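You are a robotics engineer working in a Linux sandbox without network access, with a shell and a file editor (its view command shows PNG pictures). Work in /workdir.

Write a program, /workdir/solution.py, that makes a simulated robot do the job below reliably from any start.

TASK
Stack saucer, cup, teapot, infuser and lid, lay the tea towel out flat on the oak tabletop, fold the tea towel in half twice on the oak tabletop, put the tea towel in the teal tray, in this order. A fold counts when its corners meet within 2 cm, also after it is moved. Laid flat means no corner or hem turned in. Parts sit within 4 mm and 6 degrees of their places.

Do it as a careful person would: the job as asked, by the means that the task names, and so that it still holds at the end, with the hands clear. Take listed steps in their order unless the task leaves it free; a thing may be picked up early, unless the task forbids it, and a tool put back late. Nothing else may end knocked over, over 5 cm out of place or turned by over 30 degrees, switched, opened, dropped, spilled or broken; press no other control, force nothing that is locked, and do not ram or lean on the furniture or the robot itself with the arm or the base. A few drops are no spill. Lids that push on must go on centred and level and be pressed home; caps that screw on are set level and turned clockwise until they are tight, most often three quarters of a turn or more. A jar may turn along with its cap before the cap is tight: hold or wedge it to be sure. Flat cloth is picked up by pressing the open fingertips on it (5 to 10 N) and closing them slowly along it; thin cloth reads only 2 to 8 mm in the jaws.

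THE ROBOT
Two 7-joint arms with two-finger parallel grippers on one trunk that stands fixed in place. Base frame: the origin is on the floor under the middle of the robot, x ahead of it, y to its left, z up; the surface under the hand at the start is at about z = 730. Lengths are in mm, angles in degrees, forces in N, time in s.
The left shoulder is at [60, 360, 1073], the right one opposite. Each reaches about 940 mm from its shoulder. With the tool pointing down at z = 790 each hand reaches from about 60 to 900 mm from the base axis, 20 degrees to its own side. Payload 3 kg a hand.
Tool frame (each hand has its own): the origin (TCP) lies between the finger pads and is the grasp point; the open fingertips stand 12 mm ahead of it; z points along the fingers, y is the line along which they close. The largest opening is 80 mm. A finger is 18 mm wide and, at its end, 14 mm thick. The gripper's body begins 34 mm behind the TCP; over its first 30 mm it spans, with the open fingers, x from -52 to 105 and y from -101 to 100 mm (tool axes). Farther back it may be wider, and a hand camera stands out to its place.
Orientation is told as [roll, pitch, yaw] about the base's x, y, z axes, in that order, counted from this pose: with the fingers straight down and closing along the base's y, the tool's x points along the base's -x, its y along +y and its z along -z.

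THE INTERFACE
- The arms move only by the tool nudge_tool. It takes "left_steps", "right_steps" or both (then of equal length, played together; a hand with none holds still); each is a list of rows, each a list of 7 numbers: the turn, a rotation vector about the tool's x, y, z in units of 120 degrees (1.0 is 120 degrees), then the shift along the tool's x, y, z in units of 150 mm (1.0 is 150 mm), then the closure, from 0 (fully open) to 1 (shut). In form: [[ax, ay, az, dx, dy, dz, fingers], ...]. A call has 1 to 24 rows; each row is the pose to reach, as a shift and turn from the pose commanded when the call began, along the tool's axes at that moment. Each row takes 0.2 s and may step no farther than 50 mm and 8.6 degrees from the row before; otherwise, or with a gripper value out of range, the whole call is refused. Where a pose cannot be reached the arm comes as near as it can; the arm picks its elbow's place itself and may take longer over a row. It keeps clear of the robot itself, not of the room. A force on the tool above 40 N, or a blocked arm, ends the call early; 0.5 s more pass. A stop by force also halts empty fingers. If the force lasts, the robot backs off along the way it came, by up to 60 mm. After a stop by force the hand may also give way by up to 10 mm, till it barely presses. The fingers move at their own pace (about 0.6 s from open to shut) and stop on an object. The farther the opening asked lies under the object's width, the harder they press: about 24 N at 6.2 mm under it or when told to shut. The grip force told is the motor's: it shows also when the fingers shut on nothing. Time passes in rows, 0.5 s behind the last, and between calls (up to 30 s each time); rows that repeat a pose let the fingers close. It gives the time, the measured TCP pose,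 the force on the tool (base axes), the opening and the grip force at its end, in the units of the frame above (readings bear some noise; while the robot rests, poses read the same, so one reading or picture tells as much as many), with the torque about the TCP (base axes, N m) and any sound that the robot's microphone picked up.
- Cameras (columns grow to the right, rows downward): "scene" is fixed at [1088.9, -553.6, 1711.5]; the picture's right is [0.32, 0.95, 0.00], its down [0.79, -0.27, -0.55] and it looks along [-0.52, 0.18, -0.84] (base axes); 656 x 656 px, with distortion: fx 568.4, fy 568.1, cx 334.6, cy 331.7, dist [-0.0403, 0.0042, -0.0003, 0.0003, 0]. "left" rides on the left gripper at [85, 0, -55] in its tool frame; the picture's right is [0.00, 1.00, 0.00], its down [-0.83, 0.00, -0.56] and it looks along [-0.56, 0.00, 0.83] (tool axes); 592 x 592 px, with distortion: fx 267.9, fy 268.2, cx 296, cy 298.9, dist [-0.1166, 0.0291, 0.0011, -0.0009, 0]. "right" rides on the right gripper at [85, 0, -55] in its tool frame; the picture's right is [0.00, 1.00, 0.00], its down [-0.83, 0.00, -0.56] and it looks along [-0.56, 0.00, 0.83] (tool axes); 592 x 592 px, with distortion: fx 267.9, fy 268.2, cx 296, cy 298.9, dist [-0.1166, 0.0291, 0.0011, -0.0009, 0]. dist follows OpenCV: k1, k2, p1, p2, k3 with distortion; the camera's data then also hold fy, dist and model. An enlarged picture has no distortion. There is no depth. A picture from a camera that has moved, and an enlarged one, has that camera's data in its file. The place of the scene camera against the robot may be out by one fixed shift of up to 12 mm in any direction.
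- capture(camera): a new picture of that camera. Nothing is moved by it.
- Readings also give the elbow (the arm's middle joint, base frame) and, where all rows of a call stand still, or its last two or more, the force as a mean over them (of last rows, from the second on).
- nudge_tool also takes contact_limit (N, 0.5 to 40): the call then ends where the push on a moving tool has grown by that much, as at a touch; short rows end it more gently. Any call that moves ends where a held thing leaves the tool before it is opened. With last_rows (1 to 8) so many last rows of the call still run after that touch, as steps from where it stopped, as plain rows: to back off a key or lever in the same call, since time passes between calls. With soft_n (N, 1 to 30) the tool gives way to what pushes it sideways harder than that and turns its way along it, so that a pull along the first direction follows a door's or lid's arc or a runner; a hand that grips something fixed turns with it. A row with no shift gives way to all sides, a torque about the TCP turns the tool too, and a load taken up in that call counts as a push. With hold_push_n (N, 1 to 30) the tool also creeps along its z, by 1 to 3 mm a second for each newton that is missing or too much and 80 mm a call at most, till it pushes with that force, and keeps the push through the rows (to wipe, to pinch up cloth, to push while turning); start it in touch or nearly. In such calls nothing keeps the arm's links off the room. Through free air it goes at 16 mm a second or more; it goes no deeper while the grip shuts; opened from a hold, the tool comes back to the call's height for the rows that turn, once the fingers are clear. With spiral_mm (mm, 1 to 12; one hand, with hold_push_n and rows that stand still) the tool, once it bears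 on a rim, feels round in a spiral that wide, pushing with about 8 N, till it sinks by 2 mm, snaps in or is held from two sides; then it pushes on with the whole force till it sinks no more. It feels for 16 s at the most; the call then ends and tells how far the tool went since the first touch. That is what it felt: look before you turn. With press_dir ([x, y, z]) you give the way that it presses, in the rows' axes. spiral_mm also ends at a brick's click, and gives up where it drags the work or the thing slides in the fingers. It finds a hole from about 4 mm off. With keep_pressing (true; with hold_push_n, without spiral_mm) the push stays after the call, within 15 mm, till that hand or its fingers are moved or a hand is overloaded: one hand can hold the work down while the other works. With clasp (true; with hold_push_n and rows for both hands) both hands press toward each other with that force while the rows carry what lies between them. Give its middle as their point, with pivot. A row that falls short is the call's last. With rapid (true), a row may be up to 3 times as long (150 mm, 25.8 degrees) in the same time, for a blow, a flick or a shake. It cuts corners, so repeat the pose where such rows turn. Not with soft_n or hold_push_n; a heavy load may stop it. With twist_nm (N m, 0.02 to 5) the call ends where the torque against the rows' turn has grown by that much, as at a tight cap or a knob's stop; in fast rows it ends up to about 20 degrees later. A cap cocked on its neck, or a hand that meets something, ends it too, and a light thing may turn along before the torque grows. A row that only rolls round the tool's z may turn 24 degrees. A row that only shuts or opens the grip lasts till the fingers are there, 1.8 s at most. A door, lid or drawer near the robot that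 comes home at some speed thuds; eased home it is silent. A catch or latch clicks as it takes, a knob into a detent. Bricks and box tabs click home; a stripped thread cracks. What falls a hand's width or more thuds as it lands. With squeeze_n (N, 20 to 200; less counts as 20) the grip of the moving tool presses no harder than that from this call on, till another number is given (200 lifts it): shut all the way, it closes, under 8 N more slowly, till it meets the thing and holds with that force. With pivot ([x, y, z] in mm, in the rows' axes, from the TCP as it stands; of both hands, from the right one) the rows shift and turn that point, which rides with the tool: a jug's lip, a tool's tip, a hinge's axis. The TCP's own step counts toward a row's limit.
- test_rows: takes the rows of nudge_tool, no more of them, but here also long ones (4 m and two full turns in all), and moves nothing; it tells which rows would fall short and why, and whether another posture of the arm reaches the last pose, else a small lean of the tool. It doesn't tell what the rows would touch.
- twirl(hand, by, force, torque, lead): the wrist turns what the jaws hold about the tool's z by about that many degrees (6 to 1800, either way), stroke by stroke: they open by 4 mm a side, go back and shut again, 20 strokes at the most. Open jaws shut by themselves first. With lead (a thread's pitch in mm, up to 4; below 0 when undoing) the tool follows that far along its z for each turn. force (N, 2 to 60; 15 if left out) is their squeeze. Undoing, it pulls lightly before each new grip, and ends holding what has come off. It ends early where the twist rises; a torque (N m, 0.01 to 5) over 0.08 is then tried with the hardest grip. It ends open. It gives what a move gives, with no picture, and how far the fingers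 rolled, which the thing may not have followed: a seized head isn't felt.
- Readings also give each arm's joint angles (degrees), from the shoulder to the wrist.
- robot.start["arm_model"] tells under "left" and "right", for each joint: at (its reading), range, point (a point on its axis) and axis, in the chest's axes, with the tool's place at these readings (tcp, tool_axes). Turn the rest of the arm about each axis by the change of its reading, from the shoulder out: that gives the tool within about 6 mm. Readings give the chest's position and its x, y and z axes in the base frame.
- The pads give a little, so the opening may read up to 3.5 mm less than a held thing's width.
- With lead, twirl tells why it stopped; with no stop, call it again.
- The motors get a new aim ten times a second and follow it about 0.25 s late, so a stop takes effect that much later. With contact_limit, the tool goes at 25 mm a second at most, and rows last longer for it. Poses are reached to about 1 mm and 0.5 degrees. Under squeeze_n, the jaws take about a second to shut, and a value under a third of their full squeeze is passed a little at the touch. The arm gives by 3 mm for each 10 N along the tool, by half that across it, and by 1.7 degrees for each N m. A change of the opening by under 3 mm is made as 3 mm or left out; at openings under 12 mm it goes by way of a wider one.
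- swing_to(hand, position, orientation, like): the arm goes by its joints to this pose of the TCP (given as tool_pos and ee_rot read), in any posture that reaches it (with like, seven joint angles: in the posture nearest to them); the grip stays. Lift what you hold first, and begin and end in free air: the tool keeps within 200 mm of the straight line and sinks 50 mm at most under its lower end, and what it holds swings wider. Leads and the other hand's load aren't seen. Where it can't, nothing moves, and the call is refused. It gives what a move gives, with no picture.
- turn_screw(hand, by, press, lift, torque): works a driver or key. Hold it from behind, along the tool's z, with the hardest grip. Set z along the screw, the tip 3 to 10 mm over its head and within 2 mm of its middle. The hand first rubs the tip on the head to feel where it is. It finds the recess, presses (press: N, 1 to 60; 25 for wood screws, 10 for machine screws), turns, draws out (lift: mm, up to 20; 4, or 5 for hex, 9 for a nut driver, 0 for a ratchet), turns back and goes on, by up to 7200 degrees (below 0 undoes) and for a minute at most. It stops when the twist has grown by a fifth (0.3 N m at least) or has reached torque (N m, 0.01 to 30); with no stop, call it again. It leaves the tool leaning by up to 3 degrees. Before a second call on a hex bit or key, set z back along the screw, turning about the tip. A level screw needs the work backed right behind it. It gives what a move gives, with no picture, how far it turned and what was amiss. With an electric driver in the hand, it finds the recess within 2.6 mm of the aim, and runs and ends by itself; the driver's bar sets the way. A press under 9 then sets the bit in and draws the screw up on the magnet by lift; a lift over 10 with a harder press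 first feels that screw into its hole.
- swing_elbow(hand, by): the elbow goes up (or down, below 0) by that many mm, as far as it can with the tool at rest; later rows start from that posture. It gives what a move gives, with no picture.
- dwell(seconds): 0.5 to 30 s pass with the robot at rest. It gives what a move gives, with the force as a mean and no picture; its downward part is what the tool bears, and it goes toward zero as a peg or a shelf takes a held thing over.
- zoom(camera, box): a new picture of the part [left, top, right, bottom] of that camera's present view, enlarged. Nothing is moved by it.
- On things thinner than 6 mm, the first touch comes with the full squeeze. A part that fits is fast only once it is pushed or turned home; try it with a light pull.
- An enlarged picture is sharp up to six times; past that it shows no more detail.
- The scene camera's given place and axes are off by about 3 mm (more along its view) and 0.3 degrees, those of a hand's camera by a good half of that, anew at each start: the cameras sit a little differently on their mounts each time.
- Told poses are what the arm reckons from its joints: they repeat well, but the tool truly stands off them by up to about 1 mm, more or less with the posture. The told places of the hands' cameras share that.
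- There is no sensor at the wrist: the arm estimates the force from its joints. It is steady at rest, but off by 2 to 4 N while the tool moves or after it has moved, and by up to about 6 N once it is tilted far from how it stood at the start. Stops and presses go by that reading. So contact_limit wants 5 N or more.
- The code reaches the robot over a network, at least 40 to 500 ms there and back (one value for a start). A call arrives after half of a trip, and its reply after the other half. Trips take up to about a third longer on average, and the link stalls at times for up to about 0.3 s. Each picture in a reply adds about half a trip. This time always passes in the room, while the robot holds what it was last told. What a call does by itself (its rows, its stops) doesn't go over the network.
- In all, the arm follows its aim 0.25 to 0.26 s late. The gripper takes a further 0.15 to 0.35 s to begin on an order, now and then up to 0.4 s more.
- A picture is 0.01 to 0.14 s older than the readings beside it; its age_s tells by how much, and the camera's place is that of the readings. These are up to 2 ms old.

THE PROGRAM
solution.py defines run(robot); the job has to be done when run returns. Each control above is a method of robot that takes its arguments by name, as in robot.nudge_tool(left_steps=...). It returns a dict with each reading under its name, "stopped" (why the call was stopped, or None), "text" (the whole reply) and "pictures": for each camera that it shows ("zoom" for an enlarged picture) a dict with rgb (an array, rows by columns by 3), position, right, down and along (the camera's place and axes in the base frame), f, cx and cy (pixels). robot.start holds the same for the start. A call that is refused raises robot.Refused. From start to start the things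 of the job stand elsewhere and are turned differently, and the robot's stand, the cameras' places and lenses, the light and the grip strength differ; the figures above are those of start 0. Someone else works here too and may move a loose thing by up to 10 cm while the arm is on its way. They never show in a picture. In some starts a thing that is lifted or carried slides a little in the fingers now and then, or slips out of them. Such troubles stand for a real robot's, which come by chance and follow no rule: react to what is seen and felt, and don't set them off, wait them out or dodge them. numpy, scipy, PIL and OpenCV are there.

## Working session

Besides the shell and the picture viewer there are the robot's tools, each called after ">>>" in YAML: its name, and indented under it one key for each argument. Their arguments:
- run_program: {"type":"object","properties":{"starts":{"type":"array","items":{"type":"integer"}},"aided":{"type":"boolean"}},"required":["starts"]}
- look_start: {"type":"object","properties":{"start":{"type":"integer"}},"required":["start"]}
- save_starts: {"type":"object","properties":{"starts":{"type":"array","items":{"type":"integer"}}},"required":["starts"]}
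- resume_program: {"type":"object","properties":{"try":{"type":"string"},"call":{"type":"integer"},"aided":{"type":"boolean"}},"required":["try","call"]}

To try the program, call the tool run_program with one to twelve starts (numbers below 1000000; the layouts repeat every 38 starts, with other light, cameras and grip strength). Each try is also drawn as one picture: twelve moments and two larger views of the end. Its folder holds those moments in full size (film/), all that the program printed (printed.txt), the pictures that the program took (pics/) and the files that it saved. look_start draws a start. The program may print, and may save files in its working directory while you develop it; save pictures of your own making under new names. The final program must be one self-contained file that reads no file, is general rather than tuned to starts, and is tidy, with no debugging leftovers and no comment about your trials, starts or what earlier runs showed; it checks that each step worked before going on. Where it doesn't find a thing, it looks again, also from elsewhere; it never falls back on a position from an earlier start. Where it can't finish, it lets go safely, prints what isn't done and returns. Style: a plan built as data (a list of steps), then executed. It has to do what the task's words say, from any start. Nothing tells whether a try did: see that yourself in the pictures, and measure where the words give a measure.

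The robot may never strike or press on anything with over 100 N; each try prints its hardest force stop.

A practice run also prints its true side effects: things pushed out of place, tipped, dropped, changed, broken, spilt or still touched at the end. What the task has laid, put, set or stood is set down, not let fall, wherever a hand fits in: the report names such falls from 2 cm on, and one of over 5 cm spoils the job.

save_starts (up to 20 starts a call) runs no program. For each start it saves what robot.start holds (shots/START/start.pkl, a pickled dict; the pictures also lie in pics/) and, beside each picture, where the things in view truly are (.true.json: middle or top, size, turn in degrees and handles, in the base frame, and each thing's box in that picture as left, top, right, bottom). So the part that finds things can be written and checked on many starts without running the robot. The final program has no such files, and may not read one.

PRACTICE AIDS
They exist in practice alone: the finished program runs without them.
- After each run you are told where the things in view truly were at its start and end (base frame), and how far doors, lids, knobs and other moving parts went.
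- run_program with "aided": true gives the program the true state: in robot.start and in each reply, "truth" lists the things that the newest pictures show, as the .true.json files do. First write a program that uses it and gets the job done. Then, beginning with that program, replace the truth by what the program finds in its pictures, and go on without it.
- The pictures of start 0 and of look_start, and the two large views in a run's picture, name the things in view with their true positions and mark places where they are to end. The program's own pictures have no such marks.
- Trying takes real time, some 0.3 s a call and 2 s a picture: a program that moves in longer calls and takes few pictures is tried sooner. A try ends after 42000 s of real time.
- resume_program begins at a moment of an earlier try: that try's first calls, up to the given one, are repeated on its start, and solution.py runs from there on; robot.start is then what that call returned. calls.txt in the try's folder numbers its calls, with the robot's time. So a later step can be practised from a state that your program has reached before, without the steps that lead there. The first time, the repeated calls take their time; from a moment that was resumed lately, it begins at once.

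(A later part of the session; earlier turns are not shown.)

```bash
cd /workdir; cat dev/cloth.py
```

```text
# ---------------------------------------------------------------- seeing the towel

TOWEL = np.array([392.0, 270.0])


def yellowness(view):
    red, yellow, _ = np.moveaxis(view.tones, -1, 0)
    return (ramp(yellow - red, 0.28, 0.62) * ramp(red, -0.2, -0.05)).astype(np.float32)


def outer_contour(mask):
    """The columns and rows round a mask's largest patch."""
    return max(cv2.findContours(mask.astype(np.uint8), cv2.RETR_EXTERNAL, cv2.CHAIN_APPROX_NONE)[0], key=len)[:, 0]


@dataclass
class Tip:
    """A pointed place of the outline, with ways to pinch it (a cost, the middle and the tool's yaw).

    free is its distance from the nearest notch, where another flap may begin to cover it.
    """
    point: np.ndarray
    angle: float
    pinches: list
    free: float = np.inf


class Outline:
    """The towel as it shows from above: its area, its middle, and points 2 mm apart round its rim."""
    CELL = 1.5

    def __init__(self, views, table):
        points = table.grid(TABLE_HALF[0] + 45.0, TABLE_HALF[1], self.CELL, 2.0)[:-int(45.0 / self.CELL)]
        cover, count = pooled(views, [yellowness(view) for view in views], points)
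        labels, number = ndimage.label(ndimage.binary_opening(ndimage.gaussian_filter(cover, 0.7) > 0.5))
        sizes = np.bincount(labels.ravel(), minlength=2)[1:] * self.CELL ** 2
        if sizes.max() < 1500.0:
            raise Failed("the towel was not seen")
        mask = ndimage.binary_fill_holes(labels == np.argmax(sizes) + 1)
        self.area, self.middle = mask.sum() * self.CELL ** 2, points[mask].mean(0)
        columns, rows = outer_contour(mask).T
        rim = ndimage.gaussian_filter1d(points[rows, columns], 1.0, axis=0, mode="wrap")
        length = np.cumsum(norm(rim - np.roll(rim, 1, 0)))
        chosen = np.searchsorted(length, np.arange(0.0, length[-1], 2.0))
        self.rim, self.sure = rim[chosen], ndimage.binary_erosion(count > 0, iterations=3, border_value=1)[rows, columns][chosen]
        if np.cross(self.rim, np.roll(self.rim, -1, 0))[:, 2].sum() < 0:
            self.rim, self.sure = self.rim[::-1], self.sure[::-1]
        self.rim += np.cross(unit(np.roll(self.rim, -2, 0) - np.roll(self.rim, 2, 0)), UP) * self.CELL / 2

    def angles(self, reach):
        """The inner angle at each point of the rim, between chords over so many points, and the way that halves it."""
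        ahead, behind = (unit(np.roll(self.rim, way * reach, 0) - self.rim) for way in (-1, 1))
        return (heading(behind) - heading(ahead)) % 360.0, unit(ahead + behind)

    def tips(self, depth=30.0):
        """The outline's tips, to be pinched so far from their points."""
        rim, count, (angle, halving), (bend, _) = self.rim, len(self.rim), self.angles(18), self.angles(9)
        sharpest = (angle == ndimage.minimum_filter1d(angle, 31, mode="wrap")) & (angle < 140.0)
        notches = rim[(bend == ndimage.maximum_filter1d(bend, 21, mode="wrap")) & (bend > 205.0)]
        tips, along = [], int(depth / 2)
        for i in np.flatnonzero(sharpest & ndimage.minimum_filter1d(self.sure, 31, mode="wrap")):
            pinches = []
            for way in (1, -1):
                near, middle, far, across = (rim[(i + way * k) % count] for k in (along - 11, along, along + 12, -along))
                inward = np.cross(UP, unit(far - near)) * way
                point = middle + inward * min(12.0, norm(across - middle) / 2)
                pinches += [(abs(skew) / 4.0, point, heading(inward) + skew) for skew in (0.0, -20.0, 20.0)]
            pinches += [(cost, rim[i] + halving[i] * (depth + 4.0), heading(halving[i]) + skew) for cost, skew in ((12.0, 90.0), (18.0, 0.0))]
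            tips.append(Tip(rim[i], angle[i], pinches, norm(notches - rim[i]).min(initial=np.inf)))
        return tips

    def box(self, angle):
        """The frame and the size of the rectangle that the rim follows, with u nearest to this heading."""
        centre, _, turned = cv2.minAreaRect(self.rim[:, :2].astype(np.float32))
        frame = Frame((*centre, 0.0), angle + wrap(turned - angle, 90.0))
        for _ in range(3):
            local = frame.local(self.rim)[:, :2]
            half, sides, slopes = np.abs(local).max(0), np.zeros((2, 2)), []
            for axis, sign in product((0, 1), (-1, 1)):
                on = (local[:, axis] * sign > half[axis] / 2) & (np.abs(local[:, 1 - axis]) < 0.7 * half[1 - axis])
                along, out = local[on, 1 - axis], local[on, axis]
                if on.sum() < 10:
                    return frame, 2 * half
                sides[axis, (sign + 1) // 2] = np.median(out)
                slopes.append((np.polyfit(along, out, 1)[0] * (1 if axis else -1), half[1 - axis] ** 2))
            slope = np.average(np.array(slopes)[:, 0], weights=np.array(slopes)[:, 1])
            frame = Frame(frame.at(*sides.mean(1)), frame.angle + np.degrees(np.arctan(slope)))
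        return frame, sides[:, 1] - sides[:, 0]

    def edges_across(self, frame, u, band=25.0):
        """Where the rim lies on both sides of a frame's u axis, near this place along it."""
        local = frame.local(self.rim)
        near = local[np.abs(local[:, 0] - u) < band, 1]
        if not (np.any(near < 0) and np.any(near > 0)):
            raise Failed("the towel has lost its shape")
        return np.array([np.median(near[near < 0]), np.median(near[near > 0])])

    def dents(self, frame, size):
        """How far the rim stays from each corner of a rectangle, and its deepest dent anywhere."""
        corners = frame.at(size[0] / 2 * np.array([-1, -1, 1, 1]), size[1] / 2 * np.array([-1, 1, -1, 1]), 2.0)
        return norm(self.rim - corners[:, None]).min(1), -frame.outside(size / 2, self.rim).min()

    def bluntness(self, frame, size):
        """How far the rim stays from the point where its two straight runs would meet, at each corner."""
        local, gaps = frame.local(self.rim)[:, :2], []
        for signs in product((-1, 1), repeat=2):
            inside = size / 2 - local * signs
            runs = [inside[(inside[:, axis] < 25.0) & (np.abs(inside[:, 1 - axis] - 42.0) < 17.0), axis] for axis in (0, 1)]
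            gaps.append(norm(inside - [np.median(run) for run in runs]).min() if all(map(len, runs)) else np.inf)
        return np.array(gaps)


def see_towel(job, closely=False):
    """The outline of the towel on the table. Closely takes two looks from right above it."""
    views = []
    for place in (job.towel, job.table.at(-120.0, -150.0), job.table.at(-120.0, 120.0), job.table.at(100.0, 0.0)):
        if closely and not views:
            hand = job.hover(place, 360.0)
            views.append(job.capture(hand))
            job.turn_half_round(hand)
            views.append(job.capture(hand))
        else:
            views.append(job.look(place, 430.0))
        try:
            outline = Outline(views, job.table)
        except Failed:
            continue
        job.towel = outline.middle
        note('towel', outline)
        if outline.sure.mean() > 0.97 or len(views) > 3:
            return outline
    raise Lost("the towel was not found")


def scene_width(job, frame):
    """How wide the scene camera shows the towel across a frame's u axis, near its centre, where no arm hides it."""
    view, points = job.capture("scene"), frame.grid(30.0, 220.0, 5.0, 2.0)
    cover, seen = view.sample(yellowness(view), points)
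    for hand in HANDS:
        offsets = posed_balls(hand, *job.rig.aim[hand]) - points[..., None, :]
        seen &= np.all(norm(np.cross(offsets, unit(view.origin - points)[..., None, :])) > BALLS + 15.0, -1)
    hidden = ~seen & (np.abs(frame.local(points)[..., 1]) < TOWEL[1] / 2)
    note('hidden', hidden.mean())
    return 5.0 * np.median(np.sum((cover > 0.5) & seen | hidden, 1))


def lower_tips(view, guess):
    """Rays to the lowest places of the hanging towel's outline in a picture, with the outline's angle at each.

    Cloth seen edge-on is pale, so the outline takes in whatever is faintly yellow and joins the plainly yellow part.
    """
    across = np.cross(unit(at_height(guess - view.origin, 0.0)), UP)
    points = guess + np.arange(-200.0, 200.0)[:, None] * across + np.arange(-150.0, 310.0)[:, None, None] * UP
    tones, seen = view.sample(view.tones, points)
    red, yellow, _ = np.moveaxis(tones, -1, 0)
    labels = ndimage.label(seen & (yellow - red > 0.45) & (red > -0.1))[0]
    plain = np.isin(labels, np.flatnonzero(np.bincount(labels.ravel())[1:] > 300) + 1)
    if not plain.any():
        raise Failed("the hanging towel was not seen")
    tint, away = yellow - 0.7 * np.abs(red), ndimage.distance_transform_edt(~plain)
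    faint = seen & (away < 55.0) & (tint > np.median(tint[(away > 25.0) & (away < 90.0)]) + 0.1)
    tips = []
    for mask in (plain, faint | plain):
        labels = ndimage.label(mask, np.ones((3, 3)))[0]
        rim = outer_contour(labels == np.argmax(np.bincount(labels[plain])))
        before, after = (unit(np.roll(rim, way * 14, 0) - rim) for way in (1, -1))
        angle = np.degrees(np.arccos(np.clip(np.sum(before * after, -1), -1.0, 1.0)))
        height = rim[:, 1] + angle / 8.0
        lowest = (height == ndimage.minimum_filter1d(height, 41, mode="wrap")) & (height < height.min() + 70.0)
        tips += [(unit(points[rim[i, 1], rim[i, 0]] - view.origin), angle[i])
                 for i in sorted(np.flatnonzero(lowest), key=height.take)[:3]]
    return tips


def lowest_point(views, guess):
    """The lowest place of the hanging towel on which the views agree, and whether it is plainly a corner."""
    sightings, options = [[(view.origin, *tip) for tip in lower_tips(view, guess)] for view in views], []
    for some in [sightings, *combinations(sightings, 2)]:
        for origins, rays, angles in (zip(*tips) for tips in product(*some)):
            off_ray = [np.eye(3) - np.outer(ray, ray) for ray in rays]
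            point = np.linalg.solve(sum(off_ray), sum(x @ origin for x, origin in zip(off_ray, origins)))
            apart = max(norm(x @ (point - origin)) for x, origin in zip(off_ray, origins))
            doubt = 8.0 * apart if some is sightings else 24.0 * apart + 60.0
            cost = point[2] + doubt + max(angles) / 4.0 + IMPOSSIBLE * (norm(point - guess) > 330.0)
            options.append((cost, point, doubt < 100.0 and max(angles) < 130.0))
    return min(options, key=lambda option: option[0])[1:]


# ---------------------------------------------------------------- handling cloth

@dataclass
class Grip:
    """How to pinch: the push, the fingers' gap when set down and when the pleat stands, their rise then, and the last gap.

    A hard squeeze makes layers slide on each other, so a fold's grip is gentle. A pleat that reads thinner than least,
    or gives less than the force firm, has not taken every layer; one thicker than most has doubled.
    """
    push: float
    gap: float
    narrow: float
    rise: float = 0.0
    shut: float = None
    least: float = 0.6
    most: float = np.inf
    firm: float = 0.0


NIP = Grip(9.0, 42.0, 14.0, 2.6, 0.0)
WIDE_NIP = Grip(9.0, 56.0, 16.0, 2.6, 0.0)
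ONE_LAYER = Grip(9.0, 50.0, 18.0, 3.1, 3.1)
TWO_LAYERS = Grip(16.0, 54.0, 20.0, 2.0, 1.5, 2.9, 9.0)
PRESSED = Grip(9.0, 54.0, 0.01, least=3.3, most=9.0)
SCOOP = Grip(9.0, 45.0, 18.0, 2.6, 4.0, 3.4, 7.5, 9.0)
PRESSING_LEANS = (-40.0, -30.0, -20.0, -12.0, -6.0, 0.0, 6.0, 12.0, 20.0, 30.0, 40.0)


def clear_of_trays(job, points):
    return np.minimum(job.tray.outside(TRAY_HALF, points), job.tea_tray.outside(TEA_TRAY_HALF, points))


def clear_of_china(job, points, radius=0.0):
    """How far points, or level discs round them, are from the tea things with their handles."""
    room = np.inf
    for part, placing in job.placings.items():
        reach = max([part.radius] + [r for r, _ in part.limbs]) / 2 + part.radius / 2
        beside = norm((points - placing.foot)[..., :2]) - reach - radius
        room = np.minimum(room, np.maximum(beside, points[..., 2] - placing.foot[2] - part.height))
    return room


def arm_room(job, hand, p, axes):
    """How far a whole arm stays above the trays and off the tea things."""
    undersides = posed_balls(hand, p, axes) - UP * BALLS[:, None]
    return min(clear_of_china(job, undersides, BALLS).min(), undersides[:, 2].min() - TABLE_Z - TRAY_RIM)


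def forearm_cost(job, balls):
    """A cost that grows as the wrist or the forearm nears the tea things. The balls leave some 12 mm to spare."""
    room = clear_of_china(job, balls - UP * BALLS[:, None], BALLS)[..., 3:].min(-1)
    return lacking(room, 10.0, 3.0) + (room < -12.0) * IMPOSSIBLE


def asides(stage, tilt):
    """How two hands that are close lean their tools toward each other, which keeps the arms apart.

    Hands that stand back to back, with their cameras outward, need little of that. A tilt turns both tools about the
    line from the left hand to the right one, as far as the table leaves room.
    """
    if len(stage) == 1:
        return dict.fromkeys(stage, 0.0)
    line = at_height(stage["right"][0] - stage["left"][0], 0.0)
    inward = {"left": unit(line), "right": -unit(line)}
    backs = sum(ramp(np.sum(bearing(stage[hand][1]) * inward[hand], -1), 0.8, 0.95) for hand in HANDS)
    lean = 0.36 * ramp(304.0 - 62.0 * backs - norm(line), 0.0, 55.0)
    most = 14.0 + np.degrees(np.arcsin(np.clip((stage["left"][0][..., 2] - TABLE_Z - 16.0) / 107.0, 0.0, 1.0)))
    slope = np.tan(np.radians(np.clip(tilt, -most, most)))
    return {hand: inward[hand] * (lean * np.hypot(slope, 1.0))[..., None] + np.cross(UP, unit(line)) * slope[..., None] for hand in HANDS}


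def poses_of(stage, tilt=0.0):
    return {hand: (stage[hand][0], leant_for_reach(hand, *stage[hand], aside)) for hand, aside in asides(stage, tilt).items()}


def stage_of(poses):
    return {hand: (p, yaw_of(axes)) for hand, (p, axes) in poses.items()}


def headroom(job, p, pointing, yaw):
    """How far the lower corners of the gripper's body stay above the table and off the trays."""
    camera, across = tool_sides(pointing, yaw)
    corners = np.array([p - 34.0 * pointing + x * camera + y * across for x, y, z in HAND_BODY if z == -34.0])
    heights = corners[..., 2] - TABLE_Z
    return np.min([np.maximum(frame.outside(half, corners), heights - top) for frame, half, top in (
        (job.table, TABLE_HALF, 0.0), (job.tray, TRAY_HALF, TRAY_RIM + 6.0), (job.tea_tray, TEA_TRAY_HALF, TEA_TRAY_RIM + 6.0))], (0, 1))


def stage_cost(job, stage, upright=30.0, tilt=0.0):
    """The cost of hands at places, given as {hand: (positions, yaws)} for any number of candidates at once."""
    cost, arms = 0.0, []
    for hand, aside in asides(stage, tilt).items():
        p, yaw = stage[hand]
        pointing, reached = pointing_for_reach(hand, p, aside)
        arms.append(arm_balls(hand, p, pointing, yaw))
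        cost = cost + upright * (1.0 - np.sum(pointing * unit(aside - UP), -1)) + ~reached * IMPOSSIBLE
        cost = cost + lacking(160.0 - np.abs(wrist_roll(hand, p, yaw)), 25.0, 4.0) + column_cost(arms[-1])
        room = clear_of_china(job, arms[-1][..., :6, :] - UP * 35.0, 45.0).min(-1)
        cost = cost + lacking(room, 35.0, 4.0) + lacking(room, 20.0, 1.0) + np.minimum(forearm_cost(job, arms[-1]), 300.0)
        cost = cost + lacking(headroom(job, p, pointing, yaw), 11.0, 0.3) + lacking(wrist_bend(hand, arms[-1]), -4.0, 2.5)
        for frame, half, rim in ((job.tray, TRAY_HALF, TRAY_RIM), (job.tea_tray, TEA_TRAY_HALF, TEA_TRAY_RIM)):
            cost = cost + lacking(np.maximum(frame.outside(half, p), p[..., 2] - TABLE_Z - rim + 28.0), 55.0, 1.5)
        cost = cost + lacking(p[..., 0], 230.0) + lacking(-job.table.local(p)[..., 0], 125.0 - TABLE_HALF[0], 2.0)
    return cost + crowding(*arms, *(SHOULDER[other(hand)][None] for hand in stage if len(stage) == 1))


def candidate(index, shape, stage):
    """One candidate's stage out of a stage of many."""
    return {hand: (np.broadcast_to(p, (*shape, 3))[index], np.broadcast_to(yaw, shape)[index])
            for hand, (p, yaw) in stage.items()}


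def legs_through(job, stages, tilt=0.0):
    """Legs through stages, with the tools leant for reach. Two hands turn round each other without parting.

    A tilt sets in on the way from the first stage to the second.
    """
    now, legs = stage_of(job.rig.aim), []
    for count, stage in enumerate(stages):
        rolls = {hand: [wrist_roll(hand, *now[hand]), wrist_roll(hand, *stage[hand])] for hand in stage}
        parts = max(max(abs(rolls[hand][1] - rolls[hand][0]) / 60.0, norm(p - now[hand][0]) / 170.0)
                    for hand, (p, _) in stage.items())
        for share in np.linspace(0.0, 1.0, int(parts) + 2)[1:]:
            places = {hand: now[hand][0] + (p - now[hand][0]) * share for hand, (p, _) in stage.items()}
            if len(stage) == 2:
                spans = [at_height(x["left"][0] - x["right"][0], 0.0) for x in (now, stage)]
                angle = heading(spans[0]) + wrap(heading(spans[1]) - heading(spans[0])) * share
                half = bearing(angle) * np.interp(share, (0, 1), norm(spans)) / 2
                middle = (places["left"] + places["right"]) / 2
                places = {hand: at_height(middle + half * side, places[hand][2]) for hand, side in zip(HANDS, (1, -1))}
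            legs.append(poses_of({hand: (p, np.interp(share, (0, 1), rolls[hand]) - wrist_roll(hand, p, 0.0))
                                  for hand, p in places.items()}, tilt * ramp(count + share, 1.0, 2.0)))
        now.update(stage)
    return legs


def choose(job, what, costs, legs_of):
    """The index of the cheapest candidate whose legs clear everything and pass a dry run, or nearly do."""
    order, posts, best = np.argsort(costs, axis=None), job.posts(), (IMPOSSIBLE, None)
    job.rig.raise_elbows(*HANDS)
    for flat in order[RANKS[RANKS < len(order)]]:
        index = np.unravel_index(flat, costs.shape)
        if costs[index] < best[0]:
            legs = legs_of(index)
            rows = job.rig.samples(legs, 60.0, 30.0)[1:]
            room = min((job.clearance(p, axes, 20.0, posts) for row in rows for p, axes, _ in row.values()), default=np.inf)
            short = job.rig.shortfall(legs) if room > 8.0 else np.inf
            note('choose', what[:22], costs[index], room, short, [(hand[0], job.table.local(p).astype(int), int(wrap(yaw_of(y) - job.table.angle))) for hand, (p, y) in legs[-1].items()] if short < 45 else '')
            if short < 45.0 and costs[index] + 2.0 * short < best[0]:
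                best = (costs[index] + 2.0 * short, index)
    if best[1] is None:
        raise Stuck("no way was found to " + what)
    return best[1]


def convey(job, stages, step=40.0, tilt=0.0):
    """Takes the cloth through stages and checks that the hands still have it."""
    arrived = job.rig.play(legs_through(job, stages, tilt), step=step, persist=4, slack=28.0)
    note('convey', 'towel')
    if not all(job.holds(hand) for stage in stages for hand in stage):
        raise Failed("the towel slipped out of the fingers")
    if not arrived:
        raise Stuck("the hands did not get through with the towel")


def raised(job, hands, h):
    """The stage in which the hands have risen, if need be, to a height above the table."""
    return {hand: (at_height(p, max(p[2], TABLE_Z + h)), yaw) for hand, (p, yaw) in stage_of(job.rig.aim).items() if hand in hands}


def pressing_cost(job, hand, p, axes, gap, posts):
    """A cost for how badly a hand could press on the table in a pose. No tray's rim may be near or between the fingers."""
    cost = job.pose_cost(hand, p, axes, gap, posts) + chatter_cost(hand, p, axes[:, 2])
    if cost >= IMPOSSIBLE:
        return cost
    balls, across = posed_balls(hand, p, axes), p + np.linspace(-1.0, 1.0, 11)[:, None] * axes[:, 1] * (gap / 2 + 14.0)
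    cost += (np.abs(clear_of_trays(job, across)).min() < 18.0) * IMPOSSIBLE
    return cost + lacking(wrist_bend(hand, balls), 3.0, 2.5) + forearm_cost(job, balls)


def press_poses(job, hand, ways, gap):
    """Costs and poses for setting both fingertips on the cloth, from ways to do so: a cost, the middle and the yaw."""
    posts, options = job.posts(), []
    for (extra, point, yaw), half_turn, lean in product(ways, (0.0, 180.0), PRESSING_LEANS):
        axes = tool_axes(yaw + half_turn, lean)
        p = at_height(point, TABLE_Z + 2.0 - TIP * axes[2, 2] + 9.0 * abs(axes[2, 0]))
        cost = extra + pressing_cost(job, hand, p, axes, gap, posts) + abs(lean) + lacking(30.0, abs(lean), 2.0)
        if cost < IMPOSSIBLE:
            options.append((cost + job.turn_cost(hand, p, axes) / 4, {hand: (p, axes)}))
    return options


def press_pairs(job, ways, gap):
    """The same for both hands at once, from each hand's ways."""
    options = [press_poses(job, hand, ways[hand], gap) for hand in HANDS]
    if not all(options):
        return []
    left, right = (np.array([posed_balls(hand, *poses[hand]) for _, poses in some]) for hand, some in zip(HANDS, options))
    crowds = crowding(left[:, None], right) / 2
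    return [(a[0] + b[0] + crowd, {**a[1], **b[1]})
            for (a, b), crowd in zip(product(*options), crowds.ravel()) if crowd < IMPOSSIBLE / 2]


def reachable(job, options, gap):
    """The poses of the cheapest option (cost, {hand: pose}) that a dry run finds a way to, and up from."""
    options = sorted((option for option in options if option[0] < IMPOSSIBLE), key=lambda option: option[0])
    for rank in RANKS[RANKS < len(options)]:
        poses = options[rank][1]
        job.park(*(hand for hand in HANDS if hand not in poses or rank > 2 or job.rig.twisted(hand)))
        lifted = poses_of({hand: (p + UP * 140.0, yaw_of(axes)) for hand, (p, axes) in poses.items()})
        if job.rig.can(job.legs_to(above(poses, gap)) + [poses, lifted]):
            note('reach', rank, options[rank][0], [(hand[0], job.table.local(p)[:2], yaw_of(axes) - job.table.angle, np.degrees(np.arccos(-axes[2, 2] * 0.999999))) for hand, (p, axes) in poses.items()])
            return poses
    raise Stuck("the hands do not get to the towel")


def above(poses, gap):
    return {hand: (p + UP * 60.0, axes, gap) for hand, (p, axes) in poses.items()}


def touch_down(job, poses, gap):
    """Brings the open fingertips to just above the cloth at poses ({hand: (position, axes)})."""
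    job.outline = None
    job.go(above(poses, gap))
    job.rig.play([{hand: (p + UP * h,) for hand, (p, _) in poses.items()} for h in (16.0, 9.0, 5.0)], step=24.0)


def bear(job, hands, force, narrow=None):
    """Presses the fingertips on the cloth under them and may slowly change their gap."""
    rig = job.rig
    downs, gap = {hand: -rig.aim[hand][1][2] for hand in hands}, max(rig.gap[hand] for hand in hands)
    alike = np.ptp(list(downs.values()), axis=0).max() < 0.2
    for some in [list(hands)] if alike else [[hand] for hand in hands]:
        down = [float(x) for x in unit(sum(downs[hand] for hand in some))]
        for rest in (6, 2, 2):
            legs = [dict(dict.fromkeys(some, ()), rows=rest)]
            if narrow:
                legs.append(dict(dict.fromkeys(some, (None, None, narrow)), rows=int(abs(gap - narrow) / 4.0)))
            rig.play(legs, persist=2, hold_push_n=force, press_dir=down)
            if "passed its limit" not in (rig.reading["stopped"] or ""):
                break
            rig.gap.update({hand: rig.width(hand) for hand in some})


def press(job, poses, gap, force, narrow=None):
    touch_down(job, poses, gap)
    bear(job, poses, force, narrow)


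def close_on_pleats(job, hands, grip):
    """Takes the pressure off the fingertips and closes them on the pleats that stand between them."""
    rig = job.rig
    risen = {hand: (rig.aim[hand][0] + UP * grip.rise,) for hand in hands}
    give = {hand: 0.4 * np.clip(rig.force(hand)[2], 0.0, grip.push) for hand in hands}
    rig.play([dict({hand: (risen[hand][0] + UP * give[hand],) for hand in hands}, rows=2)])
    rig.settle(*hands)
    rig.play([risen, dict(dict.fromkeys(hands, (None, None, grip.shut)), rows=3), dict.fromkeys(hands, ())], persist=2)


def has_pleat(job, hand, grip):
    return grip.least < job.rig.width(hand) < grip.most and job.rig.reading[hand + "_finger_force"] >= grip.firm


def pinch(job, poses, grip):
    """Gathers pleats under the fingertips and closes on them. Tells whether every hand has one."""
    job.cornered -= set(poses)
    press(job, poses, grip.gap, grip.push, grip.narrow)
    job.rig.settle(*poses)
    if grip.shut is not None:
        close_on_pleats(job, poses, grip)
    note('pinch', grip.narrow, [(job.rig.width(hand), job.rig.reading[hand + '_finger_force']) for hand in poses], 'towel')
    return all(has_pleat(job, hand, grip) for hand in poses)


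def smooth(job, hands, grip):
    """Smooths pleats out by opening the fingertips while they press on the cloth."""
    job.rig.play([dict.fromkeys(hands, (None, None, 12.0))])
    bear(job, hands, grip.push, grip.gap + 6.0)
    release(job, hands, grip.gap + 6.0)


def release(job, hands, gap=50.0, onward=()):
    """Opens the hands and lifts them away, after going onward through any stages, which tips the pleat over."""
    rig = job.rig
    if not hands:
        return
    job.cornered -= set(hands)
    rig.play([dict.fromkeys(hands, (None, None, gap))])
    legs = legs_through(job, onward) or [{hand: (rig.aim[hand][0] + UP * 8.0,) for hand in hands}]
    rig.play(legs + [{hand: (pose[0] + UP * 80.0,) for hand, pose in legs[-1].items()}], step=30.0, persist=2)


def stretch(job, longest):
    """Parts the hands slowly until the cloth between them is taut. Gives how far apart they then are."""
    rig = job.rig
    span = rig.aim["left"][0] - rig.aim["right"][0]
    outward = unit(span) * max(longest - norm(span), 6.0) / 2
    stage = {hand: (rig.aim[hand][0] + outward * side, yaw_of(rig.aim[hand][1])) for hand, side in zip(HANDS, (1, -1))}
    rig.play([poses_of(stage)], step=10.0, contact_limit=6.0)
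    note('stretch', norm(rig.pose("left")[0] - rig.pose("right")[0]), 'towel')
    return norm(rig.pose("left")[0] - rig.pose("right")[0])
```

```bash
cd /workdir; sed -n 1,330p dev/towel.py
```

```text
# ---------------------------------------------------------------- finding corners in the air

DIAGONAL = 456.0


def beside(tip, toward, back, up, lean):
    return tip - bearing(toward) * back + UP * up, tool_axes(toward, lean)


def approach(hand, tip):
    """The heading along which a hand can best reach up to a point in the air."""
    swing = np.interp(norm((tip - SHOULDER[hand])[:2]), (350.0, 550.0, 650.0, 750.0), (80.0, 60.0, 42.0, 36.0))
    return azimuth(hand, tip) + (swing if hand == "right" else -swing)


def looking_poses(hand, tip):
    side = 1.0 if hand == "right" else -1.0
    return [beside(tip, approach(hand, tip) + side * swing, 215.0, 110.0, 85.0) for swing in (22.0, 0.0, -22.0)]


def reaching_poses(tip, toward):
    """Poses that bring the fingers, pointing upward, round a hanging corner from below."""
    return [beside(tip, toward, *place) for place in ((170.0, -30.0, 120.0), (15.0, -40.0, 125.0), (0.0, 20.0, 125.0))]


def legs_to_look(job, hand, tip):
    first, *rest = looking_poses(hand, tip)
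    return [{hand: pose} for pose in job.rig.route(hand, job.rig.aim[hand], first, OPEN) + rest]


def hang_up(job, holder, twist):
    """Lifts the towel clear of the table, to where the other hand can reach its lower end. Gives that place."""
    taker, options = other(holder), []
    for u, v, h in product(np.arange(-200.0, -39.0, 40.0), np.arange(-100.0, 261.0, 40.0), (300.0, 345.0, 390.0)):
        tip = job.table.at(u, v, h)
        if pointing_for_reach(holder, tip + UP * DIAGONAL)[1]:
            room = min(arm_room(job, taker, *pose) for pose in reaching_poses(tip, approach(taker, tip))[:2])
            distance = norm((tip - SHOULDER[taker])[:2])
            options.append((norm(tip - job.table.at(-100.0, -20.0, 300.0)) / 10.0 + lacking(room, 60.0, 5.0)
                            + lacking(130.0, abs(distance - 570.0), 20.0), tip))
    options.sort(key=lambda option: option[0])
    job.rig.raise_elbows(holder)
    for rank in RANKS[RANKS < len(options)]:
        tip = options[rank][1]
        toward = approach(taker, tip)
        stages = [raised(job, [holder], 300.0), {holder: (tip + UP * DIAGONAL, toward + 180.0 + twist)}]
        reaching = [{taker: pose} for pose in reaching_poses(tip, toward)]
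        if job.rig.can(legs_through(job, stages) + legs_to_look(job, taker, tip) + reaching):
            note('station', holder, rank, options[rank][0], job.table.local(tip))
            convey(job, stages)
            return tip
    raise Stuck("no place was found to hang the towel")


def find_lowest_corner(job, hand, guess):
    """Looks at the hanging towel from three sides, and again if it ends far from the guess or not plainly in a corner."""
    for last in (False, True):
        legs, views = legs_to_look(job, hand, guess), []
        if not job.rig.can(legs):
            break
        for part in (legs[:-2], legs[-2:-1], legs[-1:]):
            job.rig.play(part + [{hand: ()}])
            views.append(job.rig.capture(hand))
            note('look', 'low')
        tip, is_corner = lowest_point(views, guess)
        note('lowest', tip, 'low', is_corner, 'length', norm(tip - job.rig.aim[other(hand)][0]))
        if abs(tip[2] - guess[2]) < 110.0 and (is_corner or last):
            return tip, is_corner
        guess = at_height(guess, np.clip(tip[2] - 30.0, guess[2] + 10.0, guess[2] + 170.0))
    raise Failed("the lower end of the hanging towel was not found")


def levelling_legs(job, taker, tip, toward):
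    """Legs that swing two hands from one above the other to side by side, with the tools turning downward."""
    holder = other(taker)
    top = job.rig.aim[holder][0]
    span, legs = np.clip(norm(top - tip) - 70.0, 250.0, 370.0), []
    for share in (1 / 3, 2 / 3, 1.0):
        line = bearing(toward) * np.sin(share * np.pi / 2) + UP * np.cos(share * np.pi / 2)
        middle = at_height((top + tip) / 2, np.interp(share, (0, 1), ((top + tip)[2] / 2, tip[2] + 120.0)))
        legs.append(poses_of({taker: (middle - line * span / 2, toward), holder: (middle + line * span / 2, toward + 180.0)}))
        if share < 1.0:
            legs[-1][taker] = beside(middle - line * span / 2, toward, 0.0, 0.0, 125.0 * (1.0 - share))
    return legs


def take_lowest_corner(job, holder, twist):
    """Hangs the towel from one hand and takes its lowest corner with the other. Gives how far down that hung."""
    rig, taker = job.rig, other(holder)
    tip, is_corner = find_lowest_corner(job, taker, hang_up(job, holder, twist))
    length = norm(tip - rig.aim[holder][0])
    for swing in (0.0, 12.0, -12.0, 24.0, -24.0):
        toward = approach(taker, tip) + swing
        poses, levelling = reaching_poses(tip, toward), levelling_legs(job, taker, tip, toward)
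        if min(arm_room(job, taker, *pose) for pose in poses) > 10.0 and rig.can([{taker: pose} for pose in poses] + levelling):
            break
    else:
        raise Failed("the hand does not get to the hanging corner")
    rig.move(taker, *poses[:2])
    rig.move(taker, poses[2], (), (None, None, 0.0), step=22.0)
    note('air', swing, rig.width(taker), 'held', rig.capture(taker))
    if not job.holds(taker):
        rig.move(taker, (None, None, OPEN), *poses[1::-1], looking_poses(taker, tip)[1])
        raise Failed("the hanging corner was not gripped")
    if not rig.play(levelling, step=40.0, persist=3) or not all(map(job.holds, HANDS)):
        raise Failed("the towel slipped out of the fingers")
    note('level', 'held')
    job.cornered = job.cornered | {taker} if is_corner else job.cornered - {taker}
    return length


def hand_over(job, keeper):
    """Brings both hands close together high above the table and lets one of them go."""
    rig, hand, path = job.rig, other(keeper), ((0.0, 630.0),)
    span = np.clip(norm(rig.aim["left"][0] - rig.aim["right"][0]) - 10.0, 190.0, 250.0)
    lays = lays_over(job, np.arange(-260.0, -19.0, 40.0), np.arange(-100.0, 121.0, 40.0), np.arange(-150.0, -29.0, 20.0), 1.0)
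    here = {hand: p for hand, (p, _) in rig.aim.items()}
    costs = sum(norm(p - here[hand]) for hand, (p, _) in lays.stages(span, path)[0].items()) / 30.0
    costs += lacking(-job.table.outside(TABLE_HALF, lays.at(0.0, 0.0)), 100.0)
    try:
        lay = best_lay(job, "hand the towel over", lays, costs, span, path)
    except Stuck:
        release(job, [hand], OPEN)
        job.park(hand)
        return
    convey(job, [raised(job, HANDS, LIFT)] + lay.stages(span, path))
    rig.move(hand, (None, None, OPEN))
    p, yaw = lay.stages(510.0, path)[0][hand]
    rig.move(hand, (p, leant_for_reach(hand, p, yaw)))


# ---------------------------------------------------------------- laying the towel out

SHORT_SPAN = 295.0
LIFT = 200.0
FLAT_AT = -73.0
SPREAD = ((405.0, 425.0), (400.0, 392.0), (280.0, 320.0), (125.0, 180.0), (50.0, 108.0), (15.0, 62.0), (0.0, 40.0))


@dataclass
class Trail:
    """How two hands trail the towel on the table: how far apart they are, and their way as distances back and heights.

    hem gives how deep the cloth hangs at distances from the middle between them, and corner where the corner a
    short edge from a hand then lies, from that middle toward the hand and back.
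    """
    span: float
    path: tuple
    hem: tuple
    corner: tuple


BY_DIAGONAL = Trail(450.0, ((253.0, 275.0), (245.0, 215.0), (125.0, 150.0), (0.0, 62.0)), ((109.0, 230.0), (222.0, 46.0)), (105.0, 158.0))
BY_LONG_EDGE = Trail(350.0, ((290.0, 310.0), (282.0, 245.0), (140.0, 165.0), (0.0, 62.0)), ((200.0, 230.0), (262.0, 0.0)), (180.0, 220.0))


def pinching_cost(job, hand, points, spread):
    """A cost for how badly a hand could pinch at points that may turn out so far from these."""
    return (lacking(spare_reach(hand, at_height(points, TABLE_Z + 14.0)), spread - 15.0)
            + lacking(norm((points - SHOULDER[hand])[..., :2]), spread + 420.0, 12.0)
            + lacking(clear_of_trays(job, points), spread + 45.0, 4.0)
            + lacking(-job.table.outside(TABLE_HALF, points), spread + 15.0, 4.0)
            + lacking(clear_of_china(job, points), spread + 70.0, 6.0))


class Lays:
    """Ways for both hands to lay the towel down, moving square to the line between them with the cloth trailing.

    Each has the middle between the hands at its end, the heading from the left hand to the right one, and each
    hand's yaw against that line.
    """

    def __init__(self, *fields):
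        self.fields = np.broadcast_arrays(*fields)
        self.x, self.y, self.angle, self.side, *self.grips = self.fields

    def __getitem__(self, index):
        return Lays(*(field[index] for field in self.fields))

    def at(self, along, back, h=0.0):
        middle = np.stack([self.x, self.y, np.full_like(self.x, TABLE_Z + h)], -1)
        return middle + bearing(self.angle) * along + bearing(self.angle + 90.0 * self.side) * np.asarray(back)[..., None]

    def onward(self):
        return self.angle - 90.0 * self.side

    def stages(self, span, path):
        return [{hand: (self.at(way * span / 2, back, h), self.angle + grip)
                 for hand, way, grip in zip(HANDS, (-1, 1), self.grips)} for back, h in path]


def lays_over(job, us, vs, angles, side):
    u, v, angle = (x.ravel() for x in np.meshgrid(us, vs, angles))
    return Lays(*job.table.at(u, v).T[:2], job.table.angle + angle, side, 0.0, 0.0)


def best_lay(job, what, lays, costs, span, path, twisting=None):
    """Chooses among lays with their costs, and with yaws that twist the cloth little more than is asked by hand."""
    aim = job.rig.aim
    line = heading(aim["right"][0] - aim["left"][0])
    asked = [(twisting or {}).get(hand, 0.0) for hand in HANDS]
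    reach = sum(lacking(spare_reach(hand, p), -60.0, 20.0)
                for stage in lays.stages(span, path[::3]) for hand, (p, _) in stage.items())
    best = np.argsort(costs + reach)[:120, None, None]
    twists = np.meshgrid(*[np.arange(-90.0, 91.0, 30.0)] * 2)
    lays = Lays(*lays[best].fields[:4], *(yaw_of(aim[hand][1]) - line + x + twist for hand, x, twist in zip(HANDS, asked, twists)))
    stages = lays.stages(span, path)
    costs = costs[best] + sum((twist / 20.0) ** 2 for twist in twists) + sum(stage_cost(job, x) for x in stages) / 3
    for hand, x in zip(HANDS, asked):
        roll = wrist_roll(hand, *stages[0][hand]) - wrist_roll(hand, aim[hand][0], yaw_of(aim[hand][1]))
        costs += IMPOSSIBLE * (np.abs(roll - x) > 190.0)
    lift = raised(job, HANDS, LIFT)
    return lays[choose(job, what, costs, lambda index: legs_through(job, [lift] + lays[index].stages(span, path)))]


def hang_taut(job, lay, path, longest):
    """Lifts the towel to the start of a path and pulls it taut. Gives how far apart the hands then are."""
    span = norm(job.rig.aim["left"][0] - job.rig.aim["right"][0])
    convey(job, [raised(job, HANDS, LIFT)] + lay.stages(np.clip(span - 15.0, 190.0, longest - 85.0), path[:1]))
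    return stretch(job, longest)


def across_line(pinches, line):
    """Ways to pinch, with a cost where the pleat would not run along a line."""
    return [(cost + 12.0 * np.sin(np.radians(yaw - heading(line))) ** 2, point, yaw) for cost, point, yaw in pinches]


def take_two(job, pairs, limit=300.0):
    """Pinches the best of some pairs (cost, tip, tip) with both hands. Tells whether they got to one."""
    options = []
    for cost, *tips in pairs:
        for order in (tips, tips[::-1]):
            line = order[1].point - order[0].point
            ways = {hand: across_line(tip.pinches, line) for hand, tip in zip(HANDS, order)}
            turned = lacking(70.0, abs(wrap(heading(line) - job.table.angle + 90.0)), 4.0)
            lifted = crowding(*(arm_balls(hand, tip.point + UP * LIFT, -UP, heading(line)) for hand, tip in zip(HANDS, order)))
            options += [(cost + more + turned + lifted, poses) for more, poses in press_pairs(job, ways, NIP.gap)]
    try:
        poses = reachable(job, [option for option in options if option[0] < limit], NIP.gap)
    except Failed:
        return False
    job.respread += 1
    pinch(job, poses, NIP)
    for hand in job.free_hands():
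        (p, axes), inward = poses[hand], unit(poses[other(hand)][0] - poses[hand][0])
        release(job, [hand])
        if not pinch(job, {hand: (p + inward * 12.0, axes)}, WIDE_NIP):
            raise Failed("the towel was not gripped by both hands")
    return True


def take_anywhere(job, outline):
    """Pinches the towel with one hand, at best near a square corner far from its middle.

    Cloth keeps a crease where it has hung from a pinch, and a corner is too light to flatten one: so not too near.
    """
    ways = [(cost + abs(tip.angle - 90.0) / 6.0 + (240.0 - norm(tip.point - outline.middle)) / 4.0, point, yaw)
            for tip in outline.tips(66.0) for cost, point, yaw in tip.pinches]
    ways += [(110.0, outline.middle, yaw) for yaw in (0.0, 60.0, 120.0)]
    if not pinch(job, reachable(job, [x for hand in HANDS for x in press_poses(job, hand, ways, NIP.gap)], NIP.gap), NIP):
        raise Failed("the towel was not gripped")


def next_corner(lays, trail, keeper, back=None):
    """Where the corner a short edge from the keeper's lies, once the towel has been trailed."""
    return lays.at(trail.corner[0] * (1.0 if keeper == "right" else -1.0), back or trail.corner[1])


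def lifting_cost(job, stage):
    """The cost of a stage once the hands have risen from it with the towel."""
    return stage_cost(job, {hand: (at_height(p, TABLE_Z + LIFT), yaw) for hand, (p, yaw) in stage.items()})


def edge_cost(job, keeper, held, yaw, corner, spread):
    """The cost of pinching a corner while the keeper holds the one next to it, and of lifting both."""
    hand, line = other(keeper), heading(held - corner)
    stages = [{hand: (at_height(corner, TABLE_Z + 14.0), line + half_turn), keeper: (held, yaw)} for half_turn in (0.0, 180.0)]
    return pinching_cost(job, hand, corner, spread) + np.min([stage_cost(job, x) + lifting_cost(job, x) for x in stages], 0) / 2


def plan_trailing(job, trail, trusted):
    """The hand that had best keep its corner, preferably a trusted one, and the ways with their costs to trail the towel.

    Which flap comes out on top changes with the keeper and with the way of trailing, so a choice that has failed is
    not made again at once.
    """
    grid = np.meshgrid(np.arange(-220.0, 161.0, 20.0), np.arange(-180.0, 141.0, 20.0), np.arange(-135.0, -44.0, 15.0), (1.0, -1.0))
    u, v, angle, side = (x.ravel() for x in grid)
    every = Lays(*job.table.at(u, v).T[:2], job.table.angle + angle, side, 0.0, 180.0)
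    plans = []
    for keeper in HANDS:
        touchdown = next_corner(every, trail, keeper, trail.path[1][0] + 15.0)
        costs = lacking(np.minimum(-job.table.outside(TABLE_HALF, touchdown), clear_of_trays(job, touchdown)), 50.0, 4.0)
        costs += np.abs(angle + 90.0) / 10.0 + 60.0 * (keeper not in trusted)
        costs += 70.0 * (trail is BY_DIAGONAL and winding(keeper, side) == job.winding)
        for (back, h), along in product(trail.path, np.linspace(-230.0, 230.0, 9)):
            hem = every.at(along, back, h - min(h, np.interp(abs(along), *trail.hem)))
            costs += lacking(clear_of_china(job, hem), 45.0, 5.0)
        best = np.argsort(costs + pinching_cost(job, other(keeper), next_corner(every, trail, keeper), 40.0))[:900]
        lays = every[best]
        stages = lays.stages(trail.span, trail.path)
        costs = costs[best] + edge_cost(job, keeper, *stages[-1][keeper], next_corner(lays, trail, keeper), 40.0)
        whole = costs + sum(stage_cost(job, stages[i]) for i in (0, 2, 3)) / 3
        best = np.argsort(whole)[:100]
        plans.append((whole.min(), keeper, lays[best], costs[best]))
    note('trail cost', [plan[0] for plan in plans], sorted(trusted), job.winding)
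    return min(plans, key=lambda plan: plan[0])[1:]


def winding(keeper, side):
    return side if keeper == "left" else -side


def lay_trailing(job, trail, keeper, lays, costs):
    """Pulls the towel taut between the hands and trails what hangs below on the table. Gives the way it took."""
    lay = best_lay(job, "trail the towel", lays, costs, trail.span, trail.path)
    span = hang_taut(job, lay, trail.path, trail.span + 32.0) - 8.0
    note('crown' if trail is BY_DIAGONAL else 'longedge', 'held', keeper, lay.side)
    if span > DIAGONAL - 2.0:
        job.cornered = set(HANDS)
    convey(job, lay.stages(span, trail.path), step=30.0)
    return lay


def lean_away(job, keeper, place):
    """Leans the keeper's tool so that its arm leaves room over a place."""
    p, axes = job.rig.aim[keeper]
    for aside in (0.5, 0.25):
```

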